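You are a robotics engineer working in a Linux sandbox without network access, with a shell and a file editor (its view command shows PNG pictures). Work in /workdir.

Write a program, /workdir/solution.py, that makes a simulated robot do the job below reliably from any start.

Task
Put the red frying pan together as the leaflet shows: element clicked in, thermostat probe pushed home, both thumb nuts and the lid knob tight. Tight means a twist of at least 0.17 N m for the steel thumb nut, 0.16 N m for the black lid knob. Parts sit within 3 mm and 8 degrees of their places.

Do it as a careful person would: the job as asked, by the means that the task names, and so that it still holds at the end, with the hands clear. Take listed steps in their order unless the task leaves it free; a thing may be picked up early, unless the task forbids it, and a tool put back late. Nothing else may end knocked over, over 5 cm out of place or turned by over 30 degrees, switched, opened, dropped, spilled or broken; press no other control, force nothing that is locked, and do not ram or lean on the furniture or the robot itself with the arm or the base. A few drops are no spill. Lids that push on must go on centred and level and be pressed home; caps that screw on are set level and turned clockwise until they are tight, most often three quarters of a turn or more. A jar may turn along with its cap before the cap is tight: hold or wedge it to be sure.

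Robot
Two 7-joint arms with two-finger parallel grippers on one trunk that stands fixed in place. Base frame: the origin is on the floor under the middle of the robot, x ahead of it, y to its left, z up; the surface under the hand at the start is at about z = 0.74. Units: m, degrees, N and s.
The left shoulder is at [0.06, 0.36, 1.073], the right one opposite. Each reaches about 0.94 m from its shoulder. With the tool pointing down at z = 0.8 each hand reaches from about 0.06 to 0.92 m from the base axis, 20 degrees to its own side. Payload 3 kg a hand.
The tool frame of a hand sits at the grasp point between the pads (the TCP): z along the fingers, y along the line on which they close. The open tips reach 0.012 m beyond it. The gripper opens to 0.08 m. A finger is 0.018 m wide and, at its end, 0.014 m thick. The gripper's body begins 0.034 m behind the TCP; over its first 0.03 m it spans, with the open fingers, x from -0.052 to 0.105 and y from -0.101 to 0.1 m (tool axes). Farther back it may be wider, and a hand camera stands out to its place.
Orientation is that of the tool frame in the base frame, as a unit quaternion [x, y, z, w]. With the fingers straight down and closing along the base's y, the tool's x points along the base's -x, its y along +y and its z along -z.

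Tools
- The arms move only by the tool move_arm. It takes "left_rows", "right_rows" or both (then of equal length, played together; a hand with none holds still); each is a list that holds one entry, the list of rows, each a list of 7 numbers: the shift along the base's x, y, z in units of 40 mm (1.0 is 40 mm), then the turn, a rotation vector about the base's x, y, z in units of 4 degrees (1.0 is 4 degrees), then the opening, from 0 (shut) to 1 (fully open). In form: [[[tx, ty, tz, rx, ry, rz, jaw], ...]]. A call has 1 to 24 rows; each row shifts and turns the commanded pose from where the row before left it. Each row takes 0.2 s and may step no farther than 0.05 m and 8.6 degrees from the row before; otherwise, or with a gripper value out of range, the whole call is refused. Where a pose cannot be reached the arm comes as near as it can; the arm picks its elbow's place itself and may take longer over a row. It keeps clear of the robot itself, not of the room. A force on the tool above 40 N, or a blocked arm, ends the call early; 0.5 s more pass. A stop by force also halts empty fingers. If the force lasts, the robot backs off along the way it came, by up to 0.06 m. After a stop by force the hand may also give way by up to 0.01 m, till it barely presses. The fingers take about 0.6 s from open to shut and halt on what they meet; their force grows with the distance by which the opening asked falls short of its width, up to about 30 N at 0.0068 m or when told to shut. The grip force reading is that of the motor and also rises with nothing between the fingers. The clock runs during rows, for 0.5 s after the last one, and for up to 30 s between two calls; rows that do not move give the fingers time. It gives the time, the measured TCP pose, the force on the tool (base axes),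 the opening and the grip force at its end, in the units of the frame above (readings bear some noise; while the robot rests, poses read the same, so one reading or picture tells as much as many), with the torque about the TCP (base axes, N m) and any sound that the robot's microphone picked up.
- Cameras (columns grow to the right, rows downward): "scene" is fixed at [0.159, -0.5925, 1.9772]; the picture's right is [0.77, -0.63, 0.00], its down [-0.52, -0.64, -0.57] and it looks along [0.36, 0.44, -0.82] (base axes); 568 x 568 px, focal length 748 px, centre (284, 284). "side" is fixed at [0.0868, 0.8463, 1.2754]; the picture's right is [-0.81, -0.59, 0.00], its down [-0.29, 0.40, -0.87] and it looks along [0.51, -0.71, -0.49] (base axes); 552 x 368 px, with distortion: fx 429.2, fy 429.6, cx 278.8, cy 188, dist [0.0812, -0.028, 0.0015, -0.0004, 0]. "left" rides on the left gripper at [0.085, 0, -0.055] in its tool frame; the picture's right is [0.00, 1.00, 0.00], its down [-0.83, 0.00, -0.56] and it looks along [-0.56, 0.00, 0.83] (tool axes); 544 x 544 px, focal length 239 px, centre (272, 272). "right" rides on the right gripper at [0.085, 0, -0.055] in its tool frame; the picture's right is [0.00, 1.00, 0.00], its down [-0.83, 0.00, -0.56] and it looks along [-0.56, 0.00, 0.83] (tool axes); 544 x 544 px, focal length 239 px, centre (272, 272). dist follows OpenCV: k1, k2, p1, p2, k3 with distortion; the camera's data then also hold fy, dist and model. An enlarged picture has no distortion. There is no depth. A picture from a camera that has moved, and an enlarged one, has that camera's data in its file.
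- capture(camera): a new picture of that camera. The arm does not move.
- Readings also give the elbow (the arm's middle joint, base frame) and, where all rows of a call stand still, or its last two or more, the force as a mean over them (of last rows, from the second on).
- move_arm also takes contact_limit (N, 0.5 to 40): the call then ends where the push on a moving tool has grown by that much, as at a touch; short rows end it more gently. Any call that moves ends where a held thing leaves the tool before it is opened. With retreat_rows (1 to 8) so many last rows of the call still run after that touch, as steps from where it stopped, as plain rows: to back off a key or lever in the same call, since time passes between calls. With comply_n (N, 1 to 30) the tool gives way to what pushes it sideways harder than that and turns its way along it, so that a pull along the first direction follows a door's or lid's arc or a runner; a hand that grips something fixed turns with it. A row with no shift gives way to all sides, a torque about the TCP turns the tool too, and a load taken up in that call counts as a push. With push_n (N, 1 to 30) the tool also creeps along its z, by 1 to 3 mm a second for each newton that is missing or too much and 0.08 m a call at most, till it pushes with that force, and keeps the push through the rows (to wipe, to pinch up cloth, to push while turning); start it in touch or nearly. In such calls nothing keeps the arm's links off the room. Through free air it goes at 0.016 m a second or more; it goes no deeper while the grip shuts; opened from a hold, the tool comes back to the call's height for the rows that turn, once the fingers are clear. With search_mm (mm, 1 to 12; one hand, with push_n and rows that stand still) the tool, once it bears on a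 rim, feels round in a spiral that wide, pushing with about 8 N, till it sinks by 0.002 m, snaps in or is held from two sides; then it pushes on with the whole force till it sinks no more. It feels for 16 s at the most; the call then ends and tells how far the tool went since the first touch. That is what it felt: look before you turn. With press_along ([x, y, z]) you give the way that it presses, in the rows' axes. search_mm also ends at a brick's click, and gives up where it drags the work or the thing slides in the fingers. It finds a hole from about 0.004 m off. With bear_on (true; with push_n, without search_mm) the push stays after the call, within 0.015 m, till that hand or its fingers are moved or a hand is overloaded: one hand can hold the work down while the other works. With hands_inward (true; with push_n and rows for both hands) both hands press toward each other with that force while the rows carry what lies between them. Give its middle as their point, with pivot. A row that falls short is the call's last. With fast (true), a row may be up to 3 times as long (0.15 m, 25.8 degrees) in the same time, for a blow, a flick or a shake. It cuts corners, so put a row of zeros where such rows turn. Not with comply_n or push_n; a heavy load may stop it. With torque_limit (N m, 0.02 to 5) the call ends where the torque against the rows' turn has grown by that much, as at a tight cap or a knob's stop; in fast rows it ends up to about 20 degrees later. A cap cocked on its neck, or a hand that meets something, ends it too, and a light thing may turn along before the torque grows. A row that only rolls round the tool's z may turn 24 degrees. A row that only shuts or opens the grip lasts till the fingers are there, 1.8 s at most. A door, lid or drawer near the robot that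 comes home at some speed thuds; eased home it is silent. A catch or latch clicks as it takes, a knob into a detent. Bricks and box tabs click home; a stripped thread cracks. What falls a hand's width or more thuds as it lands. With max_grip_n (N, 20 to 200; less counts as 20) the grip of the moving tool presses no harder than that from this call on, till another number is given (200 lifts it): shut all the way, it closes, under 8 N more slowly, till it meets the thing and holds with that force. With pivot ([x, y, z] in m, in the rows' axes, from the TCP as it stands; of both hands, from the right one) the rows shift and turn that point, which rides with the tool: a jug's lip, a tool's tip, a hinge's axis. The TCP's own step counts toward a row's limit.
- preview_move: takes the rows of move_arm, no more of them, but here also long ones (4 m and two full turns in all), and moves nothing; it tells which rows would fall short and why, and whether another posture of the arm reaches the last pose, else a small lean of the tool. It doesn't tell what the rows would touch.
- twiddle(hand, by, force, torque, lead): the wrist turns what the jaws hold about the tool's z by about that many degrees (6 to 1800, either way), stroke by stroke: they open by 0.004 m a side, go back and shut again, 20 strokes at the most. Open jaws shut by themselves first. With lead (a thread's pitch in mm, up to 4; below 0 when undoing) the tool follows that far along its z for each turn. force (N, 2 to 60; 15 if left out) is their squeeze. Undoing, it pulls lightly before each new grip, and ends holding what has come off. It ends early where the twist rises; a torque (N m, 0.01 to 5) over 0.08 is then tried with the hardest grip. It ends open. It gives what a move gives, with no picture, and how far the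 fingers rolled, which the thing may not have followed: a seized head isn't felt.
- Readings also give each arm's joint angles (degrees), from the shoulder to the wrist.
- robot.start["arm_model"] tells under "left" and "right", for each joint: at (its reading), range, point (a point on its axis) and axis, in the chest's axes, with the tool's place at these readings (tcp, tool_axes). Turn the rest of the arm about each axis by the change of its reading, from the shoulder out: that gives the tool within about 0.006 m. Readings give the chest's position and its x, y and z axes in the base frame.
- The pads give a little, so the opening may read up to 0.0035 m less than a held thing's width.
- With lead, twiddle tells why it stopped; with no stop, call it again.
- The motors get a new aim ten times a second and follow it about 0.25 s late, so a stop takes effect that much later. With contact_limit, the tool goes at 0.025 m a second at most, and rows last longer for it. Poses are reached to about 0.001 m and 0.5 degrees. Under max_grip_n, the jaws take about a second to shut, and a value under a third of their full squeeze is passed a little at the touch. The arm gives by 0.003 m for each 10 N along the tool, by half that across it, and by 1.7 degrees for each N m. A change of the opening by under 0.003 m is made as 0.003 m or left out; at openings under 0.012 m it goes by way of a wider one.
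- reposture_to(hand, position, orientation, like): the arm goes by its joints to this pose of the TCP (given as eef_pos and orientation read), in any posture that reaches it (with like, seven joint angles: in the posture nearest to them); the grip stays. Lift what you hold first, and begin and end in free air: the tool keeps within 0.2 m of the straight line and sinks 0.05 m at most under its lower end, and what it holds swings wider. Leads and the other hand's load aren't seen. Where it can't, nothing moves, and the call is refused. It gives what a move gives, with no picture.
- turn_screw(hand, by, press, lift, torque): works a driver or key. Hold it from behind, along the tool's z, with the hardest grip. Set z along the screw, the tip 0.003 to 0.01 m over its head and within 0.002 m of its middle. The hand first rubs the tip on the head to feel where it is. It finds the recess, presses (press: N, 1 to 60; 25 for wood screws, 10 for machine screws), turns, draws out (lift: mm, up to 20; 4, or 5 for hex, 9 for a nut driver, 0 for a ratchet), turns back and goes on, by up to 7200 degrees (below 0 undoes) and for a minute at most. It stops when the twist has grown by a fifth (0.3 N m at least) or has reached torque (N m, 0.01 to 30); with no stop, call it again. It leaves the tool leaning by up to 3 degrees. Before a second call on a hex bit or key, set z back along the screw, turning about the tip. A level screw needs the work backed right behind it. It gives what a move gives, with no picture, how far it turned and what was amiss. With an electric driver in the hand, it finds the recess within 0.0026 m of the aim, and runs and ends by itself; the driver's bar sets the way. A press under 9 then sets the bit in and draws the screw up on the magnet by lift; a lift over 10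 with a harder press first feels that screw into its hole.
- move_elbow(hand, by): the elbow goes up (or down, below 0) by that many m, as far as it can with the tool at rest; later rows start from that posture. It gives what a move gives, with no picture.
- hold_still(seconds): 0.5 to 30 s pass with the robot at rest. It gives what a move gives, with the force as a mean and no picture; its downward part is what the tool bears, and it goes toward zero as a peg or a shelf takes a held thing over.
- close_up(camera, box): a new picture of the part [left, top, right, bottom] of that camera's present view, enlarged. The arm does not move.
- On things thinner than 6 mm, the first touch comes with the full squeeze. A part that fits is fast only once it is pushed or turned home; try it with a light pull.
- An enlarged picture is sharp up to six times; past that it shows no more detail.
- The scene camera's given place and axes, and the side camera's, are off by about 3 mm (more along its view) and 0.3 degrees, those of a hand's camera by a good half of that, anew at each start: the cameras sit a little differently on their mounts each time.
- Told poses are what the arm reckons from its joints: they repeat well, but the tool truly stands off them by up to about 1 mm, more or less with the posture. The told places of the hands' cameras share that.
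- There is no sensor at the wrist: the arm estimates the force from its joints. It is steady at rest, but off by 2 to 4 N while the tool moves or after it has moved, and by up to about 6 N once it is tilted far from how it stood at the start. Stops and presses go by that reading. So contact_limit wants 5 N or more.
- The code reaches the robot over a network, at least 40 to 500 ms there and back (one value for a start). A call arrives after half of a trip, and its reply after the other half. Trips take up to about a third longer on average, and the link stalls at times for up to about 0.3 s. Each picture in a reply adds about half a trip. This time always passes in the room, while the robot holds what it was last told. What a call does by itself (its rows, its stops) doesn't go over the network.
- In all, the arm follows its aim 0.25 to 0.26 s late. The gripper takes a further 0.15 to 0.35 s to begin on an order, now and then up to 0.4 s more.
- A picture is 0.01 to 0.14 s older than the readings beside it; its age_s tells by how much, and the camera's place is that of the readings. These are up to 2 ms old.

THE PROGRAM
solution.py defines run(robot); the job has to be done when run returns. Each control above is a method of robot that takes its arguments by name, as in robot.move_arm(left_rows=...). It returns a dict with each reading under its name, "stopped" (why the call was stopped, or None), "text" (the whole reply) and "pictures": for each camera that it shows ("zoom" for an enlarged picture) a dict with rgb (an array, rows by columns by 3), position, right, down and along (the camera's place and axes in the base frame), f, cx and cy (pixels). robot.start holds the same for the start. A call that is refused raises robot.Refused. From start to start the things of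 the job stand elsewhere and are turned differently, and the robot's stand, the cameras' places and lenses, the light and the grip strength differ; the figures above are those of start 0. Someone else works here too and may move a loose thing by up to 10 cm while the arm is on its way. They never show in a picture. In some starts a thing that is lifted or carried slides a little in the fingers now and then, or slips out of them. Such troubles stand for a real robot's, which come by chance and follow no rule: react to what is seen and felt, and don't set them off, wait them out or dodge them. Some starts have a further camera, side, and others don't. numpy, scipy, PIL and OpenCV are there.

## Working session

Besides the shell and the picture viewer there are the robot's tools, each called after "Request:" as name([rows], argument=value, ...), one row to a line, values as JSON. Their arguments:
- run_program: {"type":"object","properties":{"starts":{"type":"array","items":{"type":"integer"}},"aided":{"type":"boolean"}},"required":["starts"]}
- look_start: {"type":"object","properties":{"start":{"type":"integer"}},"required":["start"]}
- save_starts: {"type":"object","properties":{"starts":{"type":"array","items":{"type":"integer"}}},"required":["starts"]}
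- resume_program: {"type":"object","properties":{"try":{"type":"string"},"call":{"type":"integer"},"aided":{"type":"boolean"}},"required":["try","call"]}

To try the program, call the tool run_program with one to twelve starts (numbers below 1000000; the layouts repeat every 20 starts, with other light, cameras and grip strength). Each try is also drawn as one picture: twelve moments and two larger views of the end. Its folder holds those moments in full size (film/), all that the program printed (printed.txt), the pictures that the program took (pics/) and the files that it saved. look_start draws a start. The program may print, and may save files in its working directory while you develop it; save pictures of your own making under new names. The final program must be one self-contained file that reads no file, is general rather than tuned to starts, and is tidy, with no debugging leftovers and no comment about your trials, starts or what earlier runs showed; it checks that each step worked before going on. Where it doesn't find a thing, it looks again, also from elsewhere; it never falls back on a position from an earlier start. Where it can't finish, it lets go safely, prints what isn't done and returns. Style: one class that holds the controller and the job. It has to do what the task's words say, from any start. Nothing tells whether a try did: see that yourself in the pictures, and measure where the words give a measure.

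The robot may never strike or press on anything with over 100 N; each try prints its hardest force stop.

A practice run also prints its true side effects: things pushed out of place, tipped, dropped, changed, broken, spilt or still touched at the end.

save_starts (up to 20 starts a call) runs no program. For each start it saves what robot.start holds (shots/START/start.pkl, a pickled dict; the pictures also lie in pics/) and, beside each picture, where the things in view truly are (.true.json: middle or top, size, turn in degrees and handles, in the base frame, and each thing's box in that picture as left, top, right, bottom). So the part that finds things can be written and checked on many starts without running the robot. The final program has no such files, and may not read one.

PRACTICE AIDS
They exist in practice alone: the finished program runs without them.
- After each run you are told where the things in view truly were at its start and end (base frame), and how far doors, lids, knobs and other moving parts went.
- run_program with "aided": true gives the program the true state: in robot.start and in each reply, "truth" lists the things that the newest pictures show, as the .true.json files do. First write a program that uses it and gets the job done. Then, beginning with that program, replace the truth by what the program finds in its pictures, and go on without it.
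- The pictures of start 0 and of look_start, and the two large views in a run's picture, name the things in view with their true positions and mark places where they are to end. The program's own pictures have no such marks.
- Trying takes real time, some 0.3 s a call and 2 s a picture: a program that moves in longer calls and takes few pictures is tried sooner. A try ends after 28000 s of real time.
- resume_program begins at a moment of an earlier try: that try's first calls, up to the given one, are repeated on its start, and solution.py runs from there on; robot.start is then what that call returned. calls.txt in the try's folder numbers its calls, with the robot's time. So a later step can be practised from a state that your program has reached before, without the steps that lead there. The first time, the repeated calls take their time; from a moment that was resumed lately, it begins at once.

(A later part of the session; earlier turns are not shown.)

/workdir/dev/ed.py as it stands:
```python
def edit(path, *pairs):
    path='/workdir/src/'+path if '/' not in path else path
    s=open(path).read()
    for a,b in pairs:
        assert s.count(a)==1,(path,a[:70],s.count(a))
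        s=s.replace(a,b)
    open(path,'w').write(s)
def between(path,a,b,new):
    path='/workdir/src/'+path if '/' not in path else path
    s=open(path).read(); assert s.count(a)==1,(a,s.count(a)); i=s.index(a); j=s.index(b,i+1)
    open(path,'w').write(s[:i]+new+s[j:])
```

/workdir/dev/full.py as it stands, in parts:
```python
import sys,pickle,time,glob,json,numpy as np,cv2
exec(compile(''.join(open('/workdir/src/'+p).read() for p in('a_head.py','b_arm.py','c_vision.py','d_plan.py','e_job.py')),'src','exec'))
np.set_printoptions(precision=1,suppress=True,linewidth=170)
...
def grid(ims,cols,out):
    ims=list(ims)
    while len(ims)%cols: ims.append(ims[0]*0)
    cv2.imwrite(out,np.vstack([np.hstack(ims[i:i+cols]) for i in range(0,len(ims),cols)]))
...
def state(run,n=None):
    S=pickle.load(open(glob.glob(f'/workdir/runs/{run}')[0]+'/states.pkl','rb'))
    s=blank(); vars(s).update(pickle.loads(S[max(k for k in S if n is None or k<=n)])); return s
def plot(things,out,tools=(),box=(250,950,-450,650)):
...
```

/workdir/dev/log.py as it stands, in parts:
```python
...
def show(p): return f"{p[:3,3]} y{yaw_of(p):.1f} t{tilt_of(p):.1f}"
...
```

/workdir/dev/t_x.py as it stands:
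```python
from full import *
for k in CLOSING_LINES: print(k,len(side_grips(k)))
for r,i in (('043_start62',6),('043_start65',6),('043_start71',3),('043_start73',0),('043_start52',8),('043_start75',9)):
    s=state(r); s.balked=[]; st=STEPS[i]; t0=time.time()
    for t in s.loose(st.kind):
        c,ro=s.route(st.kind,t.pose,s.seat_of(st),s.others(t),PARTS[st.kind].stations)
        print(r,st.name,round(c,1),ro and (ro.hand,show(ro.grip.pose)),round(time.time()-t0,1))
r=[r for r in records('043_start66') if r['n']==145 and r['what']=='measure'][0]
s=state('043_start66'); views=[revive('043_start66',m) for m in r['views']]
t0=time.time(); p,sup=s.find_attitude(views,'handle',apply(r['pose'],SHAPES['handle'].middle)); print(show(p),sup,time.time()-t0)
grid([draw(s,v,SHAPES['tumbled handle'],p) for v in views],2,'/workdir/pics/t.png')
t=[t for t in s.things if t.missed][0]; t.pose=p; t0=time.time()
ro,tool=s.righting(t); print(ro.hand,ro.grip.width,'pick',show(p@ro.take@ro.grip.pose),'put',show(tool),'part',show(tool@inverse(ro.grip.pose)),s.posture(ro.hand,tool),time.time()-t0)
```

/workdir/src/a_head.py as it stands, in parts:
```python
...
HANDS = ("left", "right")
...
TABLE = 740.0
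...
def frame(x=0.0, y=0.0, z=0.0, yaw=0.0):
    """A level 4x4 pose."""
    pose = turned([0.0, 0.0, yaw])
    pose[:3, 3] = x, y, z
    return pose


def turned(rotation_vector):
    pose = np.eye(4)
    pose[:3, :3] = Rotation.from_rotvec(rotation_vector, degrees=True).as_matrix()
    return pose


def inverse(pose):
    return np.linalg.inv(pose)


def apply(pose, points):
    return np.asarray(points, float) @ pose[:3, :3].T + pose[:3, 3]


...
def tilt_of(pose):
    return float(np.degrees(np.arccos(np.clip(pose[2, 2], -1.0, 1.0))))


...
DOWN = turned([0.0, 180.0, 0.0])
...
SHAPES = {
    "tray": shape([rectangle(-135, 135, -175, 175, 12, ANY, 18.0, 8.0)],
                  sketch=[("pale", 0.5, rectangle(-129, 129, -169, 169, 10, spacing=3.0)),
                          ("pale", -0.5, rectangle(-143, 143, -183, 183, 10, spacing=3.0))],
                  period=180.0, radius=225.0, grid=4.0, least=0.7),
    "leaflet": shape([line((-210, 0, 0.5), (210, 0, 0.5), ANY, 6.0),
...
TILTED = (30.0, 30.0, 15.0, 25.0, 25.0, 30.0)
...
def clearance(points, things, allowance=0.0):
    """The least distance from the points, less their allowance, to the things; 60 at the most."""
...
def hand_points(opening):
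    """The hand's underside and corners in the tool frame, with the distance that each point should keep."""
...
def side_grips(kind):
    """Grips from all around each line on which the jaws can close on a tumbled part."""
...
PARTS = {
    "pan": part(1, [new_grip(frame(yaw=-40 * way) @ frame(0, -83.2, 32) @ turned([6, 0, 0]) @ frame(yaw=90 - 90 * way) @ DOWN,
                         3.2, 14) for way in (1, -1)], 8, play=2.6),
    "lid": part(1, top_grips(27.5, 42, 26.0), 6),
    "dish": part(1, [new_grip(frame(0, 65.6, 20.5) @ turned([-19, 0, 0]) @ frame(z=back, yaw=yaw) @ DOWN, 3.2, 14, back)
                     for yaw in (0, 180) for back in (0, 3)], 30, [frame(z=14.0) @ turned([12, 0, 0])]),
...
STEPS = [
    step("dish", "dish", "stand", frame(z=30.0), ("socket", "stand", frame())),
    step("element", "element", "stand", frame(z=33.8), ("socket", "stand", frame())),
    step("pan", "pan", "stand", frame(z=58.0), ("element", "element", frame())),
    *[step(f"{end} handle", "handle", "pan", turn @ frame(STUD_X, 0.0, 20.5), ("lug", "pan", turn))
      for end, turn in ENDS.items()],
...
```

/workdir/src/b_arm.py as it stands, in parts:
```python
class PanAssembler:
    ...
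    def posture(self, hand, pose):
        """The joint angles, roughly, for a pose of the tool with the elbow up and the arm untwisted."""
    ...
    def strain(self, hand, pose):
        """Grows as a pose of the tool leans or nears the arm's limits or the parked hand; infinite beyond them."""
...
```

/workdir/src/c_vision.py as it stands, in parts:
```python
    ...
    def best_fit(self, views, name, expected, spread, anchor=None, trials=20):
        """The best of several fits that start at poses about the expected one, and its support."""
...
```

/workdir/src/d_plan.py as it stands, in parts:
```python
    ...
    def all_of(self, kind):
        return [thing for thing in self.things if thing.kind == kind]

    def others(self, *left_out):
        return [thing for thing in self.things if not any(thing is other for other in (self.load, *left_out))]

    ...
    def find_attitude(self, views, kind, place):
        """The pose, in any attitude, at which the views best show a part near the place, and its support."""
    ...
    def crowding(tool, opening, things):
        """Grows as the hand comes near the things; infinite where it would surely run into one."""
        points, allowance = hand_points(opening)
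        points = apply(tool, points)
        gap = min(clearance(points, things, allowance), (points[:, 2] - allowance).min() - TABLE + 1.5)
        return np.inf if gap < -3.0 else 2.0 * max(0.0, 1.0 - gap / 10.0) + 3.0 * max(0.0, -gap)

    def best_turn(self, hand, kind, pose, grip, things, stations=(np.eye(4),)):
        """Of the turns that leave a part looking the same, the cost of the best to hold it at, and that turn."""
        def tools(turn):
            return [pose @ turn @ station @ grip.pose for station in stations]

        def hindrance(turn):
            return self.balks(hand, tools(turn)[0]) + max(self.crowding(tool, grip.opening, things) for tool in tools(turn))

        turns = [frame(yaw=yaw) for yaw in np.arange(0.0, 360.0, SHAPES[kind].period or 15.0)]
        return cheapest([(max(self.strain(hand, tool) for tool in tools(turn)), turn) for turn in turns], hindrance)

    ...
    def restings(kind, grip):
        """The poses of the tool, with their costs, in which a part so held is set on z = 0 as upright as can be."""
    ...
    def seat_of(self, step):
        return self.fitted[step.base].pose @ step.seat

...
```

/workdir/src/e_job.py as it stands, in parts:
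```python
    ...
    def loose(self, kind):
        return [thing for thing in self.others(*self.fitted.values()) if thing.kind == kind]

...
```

View /workdir/pics/t.png

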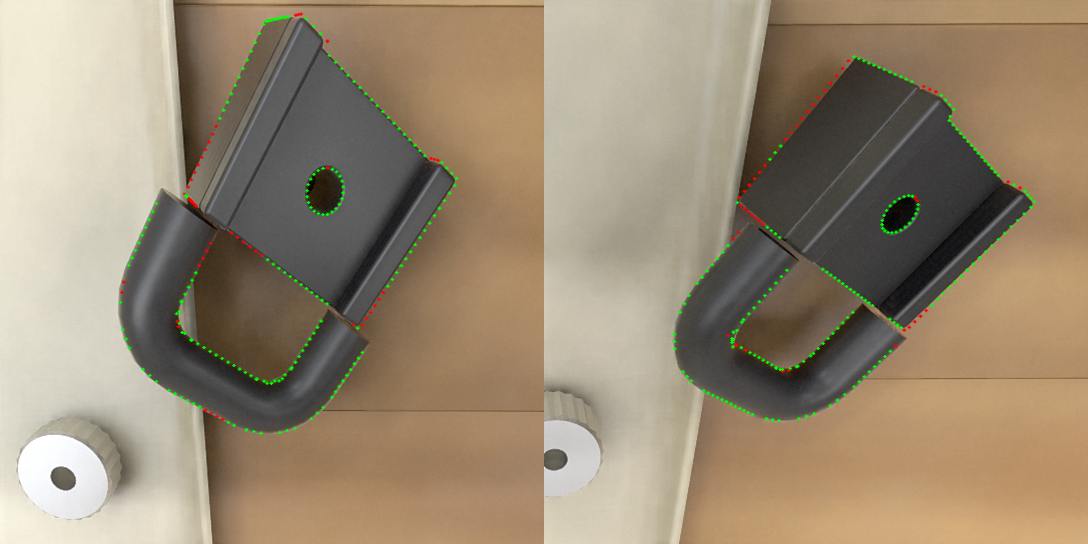

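```bash
cd /workdir/dev; python3 - <<'E'
from ed import *
between('d_plan.py','        points, allowance = hand_points(opening)\n        points = apply(tool, points)\n        gap = min','    def best_turn','''        def gap(slack):
            points, allowance = hand_points(opening - 2.0 * slack)
            points = apply(tool @ frame(z=-slack), points)
            return min(clearance(points, things, allowance), (points[:, 2] - allowance).min() - TABLE + 1.5)

        room = gap(0.0)
        if room < -3.0 or room < 0.0 and gap(2.5) < 0.0:
            return np.inf
        return 2.0 * max(0.0, 1.0 - room / 10.0) + 3.0 * max(0.0, -room)

''')
s=open('t_x.py').read()
s=s.replace("        print(r,st.name","        if ro: a=t.pose@ro.take@ro.grip.pose; b=s.seat_of(st)@ro.put@PARTS[st.kind].stations[0]@ro.grip.pose; print('   ',[round(x,1) for x in(s.strain(ro.hand,a),s.crowding(a,ro.grip.opening,s.others(t)),s.strain(ro.hand,b),s.crowding(b,ro.grip.opening,s.others(t)))],np.round(s.posture(ro.hand,b)))\n        print(r,st.name")
s=s.replace("t=[t for t in s.things if t.missed][0]","t=max(s.all_of('handle'),key=lambda t:t.pose[0,3])").replace("t0=time.time(); p,sup=s.find_attitude(views,'handle',apply(r['pose'],SHAPES['handle'].middle)); print(show(p),sup,time.time()-t0)","p,sup=s.best_fit(views,'tumbled handle',frame(492.6,52,768.4,146.5)@turned([0,162.6,0]),TILTED); print(show(p),sup)")
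open('t_x.py','w').write(s)
E
python3 t_x.py
```

```text
element 86
handle 260
knob 194
probe 258
nut 160
    [0.0, np.float64(2.8), 0.0, 0.0] [ 36.  25.   0. 116.   0.  39. -41.]
043_start62 second nut 4.0 ('right', '[ 0.   0.  21.3] yaw -0.0 tilt 180.0') 0.4
    [1.5, np.float64(3.8), 0.2, 0.0] [ 40.  25.   0. 114.   0.  63. -39.]
043_start65 second nut 9.4 ('right', '[ 0.  0. 24.] yaw -0.0 tilt 154.0') 1.1
    [0.0, np.float64(0.1), 7.7, np.float64(0.7)] [ 22.  16.   0. 137.   0.  27. 115.]
043_start71 first handle 8.5 ('left', '[ 0.  0. 23.] yaw -0.0 tilt 180.0') 0.2
    [0.0, np.float64(1.1), 7.7, np.float64(0.7)] [ 22.  16.   0. 137.   0.  27. 115.]
043_start71 first handle 9.5 ('left', '[ 0.  0. 23.] yaw -0.0 tilt 180.0') 0.4
    [0.0, np.float64(1.6), 0.0, np.float64(1.0)] [ 24.  16.   0. 141.   0.  28. -44.]
043_start73 dish 5.6 ('left', '[ 0.  66.6 23.3] yaw -0.0 tilt 161.0') 0.4
    [np.float64(0.4), np.float64(2.0), 0.1, 0.0] [ 37.  24.   0. 110.   0.  57. -44.]
043_start52 knob 3.9 ('right', '[ 0.   0.  26.8] yaw -0.0 tilt 166.0') 0.1
043_start75 probe inf None 0.1
[492.6  52.  768.4] yaw 146.5 tilt 162.6 0.8305084745762712Traceback (most recent call last):
  File "/workdir/dev/t_x.py", line 14, in <module>
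    ro,tool=s.righting(t); print(ro.hand,ro.grip.width,'pick',show(p@ro.take@ro.grip.pose),'put',show(tool),'part',show(tool@inverse(ro.grip.pose)),s.posture(ro.hand,tool),time.time()-t0)
                                 ^^^^^^^
AttributeError: 'NoneType' object has no attribute 'hand'
```

```bash
cd /workdir/dev; cat > t_y.py <<'E'
from full import *
s=state('043_start66'); s.balked=[]
t=max(s.all_of('handle'),key=lambda t:t.pose[0,3]); t.pose=frame(492.6,52,768.4,146.5)@turned([0,162.6,0])
print(apply(t.pose,[[44,0,7],[16,0,24],[-16,0,24]]))
t.pose=frame(492.6,52,768.4,146.5)@turned([0,-162.6,0])
print(apply(t.pose,[[44,0,7],[16,0,24],[-16,0,24]]))
things=s.others(t)
for g in side_grips('handle'):
    tool=t.pose@g.pose
    if tilt_of(tool@DOWN)<32 and g.cost<.6: print(g.width,g.cost,show(tool),[round(s.strain(h,tool),1) for h in HANDS],s.crowding(tool,g.opening,things),s.crowding(tool,g.opening,[]),[(round(c,1),round(tilt_of(x@inverse(g.pose))),round(tilt_of(x@DOWN))) for c,x in s.restings('handle',g)[:1]])
a=plot(s.things,None,box=(300,750,-200,400))
s=state('043_start75'); s.balked=[]; st=STEPS[9]; t=s.loose('probe')[0]; print(show(t.pose),show(s.seat_of(st)))
for h in HANDS:
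  for g in PARTS['probe'].grips:
    ts=[s.seat_of(st)@x@g.pose for x in PARTS['probe'].stations]
    print(h,show(g.pose),round(s.best_turn(h,'probe',t.pose,g,s.others(t))[0],1),[round(s.strain(h,x),1) for x in ts],[round(s.crowding(x,g.opening,s.others(t)),1) for x in ts])
grid([a,plot(s.things,None,box=(200,650,-200,400))],2,'/workdir/pics/t.png')
E
python3 t_y.py
```

```text
[[525.9  30.  748.6]
 [499.3  47.5 740.7]
 [473.9  64.4 750.3]]
[[529.4  27.7 774.9]
 [511.3  39.6 750.3]
 [485.9  56.5 740.7]]
39.7 0.0 [496.1  49.7 755. ] yaw 146.5 tilt 172.6 [1.6, 0.0] inf 1.4037157834046183 [(21.2, 120, 50)]
39.7 0.0 [496.1  49.7 755. ] yaw -33.5 tilt 172.6 [0.9, 0.6] inf 1.4037157834046183 [(20.3, 110, 80)]
39.7 0.5 [495.4  50.1 761. ] yaw 146.5 tilt 172.6 [1.6, 0.0] inf 0.21371038854490498 [(21.2, 120, 50)]
39.7 0.5 [495.4  50.1 761. ] yaw -33.5 tilt 172.6 [0.8, 0.6] inf 0.21371038854490498 [(20.3, 110, 80)]
39.7 0.0 [496.1  49.7 755. ] yaw 146.5 tilt 162.6 [5.4, 0.1] inf 1.6203231343456082 [(22.9, 130, 50)]
39.7 0.0 [496.1  49.7 755. ] yaw -33.5 tilt 162.6 [4.7, 0.6] inf 1.6203231343456082 [(18.7, 100, 80)]
39.7 0.5 [494.6  50.7 760.8] yaw 146.5 tilt 162.6 [5.4, 0.1] inf 0.47523474012607503 [(22.9, 130, 50)]
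39.7 0.5 [494.6  50.7 760.8] yaw -33.5 tilt 162.6 [4.6, 0.6] inf 0.47523474012607503 [(18.7, 100, 80)]
39.7 0.0 [496.1  49.7 755. ] yaw 146.5 tilt 152.6 [12.3, 0.2] inf 1.7509894567838729 [(23.6, 133, 39)]
39.7 0.0 [496.1  49.7 755. ] yaw -33.5 tilt 152.6 [11.5, 0.7] inf 1.7509894567838729 [(17.0, 90, 80)]
39.7 0.5 [493.8  51.2 760.4] yaw 146.5 tilt 152.6 [12.2, 0.2] inf 0.6856109946201969 [(23.6, 133, 39)]
39.7 0.5 [493.8  51.2 760.4] yaw -33.5 tilt 152.6 [11.5, 0.8] inf 0.6856109946201969 [(17.0, 90, 80)]
[ 399.1 -112.6  744.5] yaw -163.6 tilt 0.0 [348.6 296.6 767.8] yaw -125.6 tilt 0.0
left [ 0.  -5.  21.5] yaw 90.0 tilt 180.0 0.0 [inf, np.float64(1.1)] [0.0, np.float64(0.6)]
left [ 0.  -5.  23.3] yaw 90.0 tilt 166.0 1.9 [inf, inf] [0.0, 0.0]
left [ 0.  -5.  23.3] yaw 90.0 tilt 166.0 0.1 [np.float64(0.3), 0.1] [0.0, inf]
left [ 0.  -5.  24.2] yaw 90.0 tilt 154.0 8.4 [inf, inf] [0.0, 0.0]
left [ 0.  -5.  24.2] yaw 90.0 tilt 154.0 0.2 [0.2, 0.2] [np.float64(1.5), inf]
left [ 0.  -5.  24.5] yaw 90.0 tilt 142.0 inf [inf, inf] [0.0, 0.0]
left [ 0.  -5.  24.5] yaw 90.0 tilt 142.0 0.4 [0.4, 0.4] [inf, inf]
left [ 0.  -5.  21.5] yaw -90.0 tilt 180.0 5.2 [inf, np.float64(8.2)] [inf, inf]
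left [ 0.  -5.  23.3] yaw -90.0 tilt 166.0 5.2 [np.float64(8.8), 7.2] [inf, inf]
left [ 0.  -5.  23.3] yaw -90.0 tilt 166.0 7.1 [inf, inf] [np.float64(0.4), np.float64(4.9)]
left [ 0.  -5.  24.2] yaw -90.0 tilt 154.0 5.3 [8.7, 7.3] [inf, inf]
left [ 0.  -5.  24.2] yaw -90.0 tilt 154.0 13.1 [inf, inf] [0.0, 0.0]
left [ 0.  -5.  24.5] yaw -90.0 tilt 142.0 inf [8.9, 7.5] [inf, inf]
left [ 0.  -5.  24.5] yaw -90.0 tilt 142.0 23.0 [inf, inf] [0.0, 0.0]
right [ 0.  -5.  21.5] yaw 90.0 tilt 180.0 5.7 [inf, 3.5] [0.0, np.float64(0.6)]
right [ 0.  -5.  23.3] yaw 90.0 tilt 166.0 5.6 [inf, inf] [0.0, 0.0]
right [ 0.  -5.  23.3] yaw 90.0 tilt 166.0 7.8 [4.2, 3.3] [0.0, inf]
right [ 0.  -5.  24.2] yaw 90.0 tilt 154.0 6.2 [inf, inf] [0.0, 0.0]
right [ 0.  -5.  24.2] yaw 90.0 tilt 154.0 10.4 [4.1, 3.2] [np.float64(1.5), inf]
right [ 0.  -5.  24.5] yaw 90.0 tilt 142.0 inf [inf, inf] [0.0, 0.0]
right [ 0.  -5.  24.5] yaw 90.0 tilt 142.0 13.0 [4.1, 3.2] [inf, inf]
right [ 0.  -5.  21.5] yaw -90.0 tilt 180.0 0.1 [inf, 0.9] [inf, inf]
right [ 0.  -5.  23.3] yaw -90.0 tilt 166.0 2.2 [0.9, 0.7] [inf, inf]
right [ 0.  -5.  23.3] yaw -90.0 tilt 166.0 0.1 [inf, inf] [np.float64(0.4), np.float64(4.9)]
right [ 0.  -5.  24.2] yaw -90.0 tilt 154.0 4.8 [0.8, 0.5] [inf, inf]
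right [ 0.  -5.  24.2] yaw -90.0 tilt 154.0 0.2 [inf, inf] [0.0, 0.0]
right [ 0.  -5.  24.5] yaw -90.0 tilt 142.0 inf [0.8, 0.5] [inf, inf]
right [ 0.  -5.  24.5] yaw -90.0 tilt 142.0 0.4 [inf, inf] [0.0, 0.0]
```

View /workdir/pics/t.png

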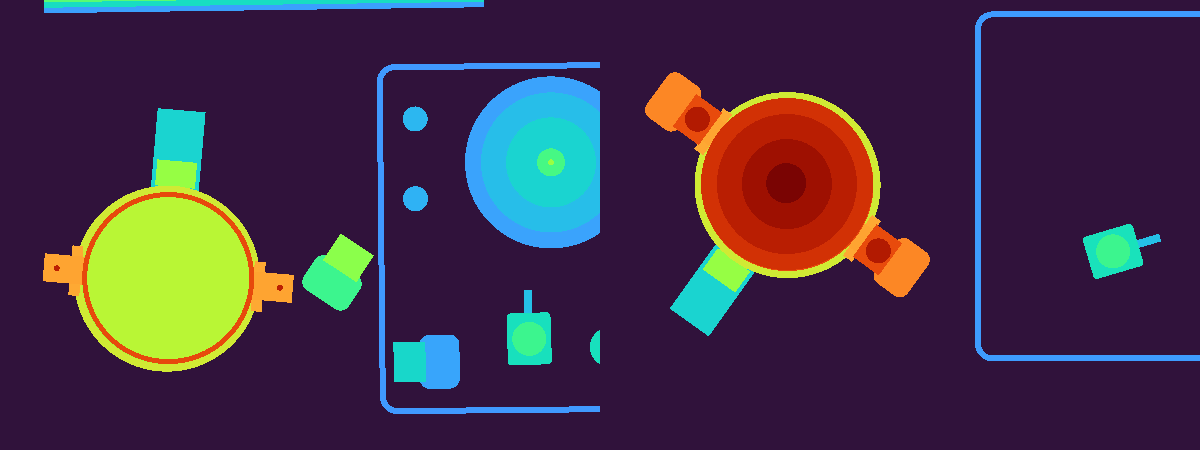

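```bash
cd /workdir; ls; wc -l src/*; cat b.sh r.sh l.sh; ls dev
```

```text
b.sh
dev
l.sh
pics
r.sh
runs
shots
solution.py
src
src_old
start0
  548 src/a_head.py
  163 src/b_arm.py
  308 src/c_vision.py
  343 src/d_plan.py
  496 src/e_job.py
    4 src/f_run.py
 1862 total
#!/bin/sh
cd /workdir; python3 dev/build.py src/a_head.py src/b_arm.py src/c_vision.py src/d_plan.py src/e_job.py "$@" src/f_run.py; python3 -c "import ast;ast.parse(open('/workdir/solution.py').read())"
#!/bin/sh
# usage: r.sh RUN N [extra] : build with the controller state of that moment
cd /workdir; python3 - "$1" "$2" <<'P'
import sys,pickle,base64,zlib
S=pickle.load(open(f'runs/{sys.argv[1]}/states.pkl','rb')); n=max(k for k in S if k<=int(sys.argv[2])); print('state at',n,'of',sorted(S))
open('dev/blob.py','w').write('BLOB=%r\n'%base64.b64encode(zlib.compress(S[n])))
P
shift; shift; ./b.sh dev/blob.py dev/log.py "$@"
#!/bin/sh
# usage: l.sh run_glob from to : compact log
awk -v a=${2:-0} -v b=${3:-99999} '$1>=a && $1<=b' /workdir/runs/$1/log.txt | sed -E 's/^ +//; s/ +/ /g; s/\[ /[/g; s/ \]/]/g; s/truetilt /tt/; s/, /,/g; s/move_arm //; s/press_along/pa/; s/\x27//g' | cut -c1-${W:-230}
base.py
blob.py
build.py
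cal.py
cal2.py
calout.pkl
clear2.py
d1.py
d2.py
d3.py
d4.py
dims.py
e1.py
e2.py
ed.py
fit.py
full.py
geo.py
layouts.py
log.py
m1.py
mont.py
offline.py
only_survey.py
t1.py
t_cal.py
t_cal2.py
t_cmp.py
t_d.py
t_f2.py
t_find.py
t_m.py
t_m2.py
t_plan.py
t_r.py
t_reg.py
t_survey.py
t_v.py
t_x.py
t_y.py
tu_port.py
tune.py
x1.py
x10.py
x11.py
x2.py
x3.py
x4.py
x5.py
x6.py
x7.py
x8.py
x9.py
x_common.py
```

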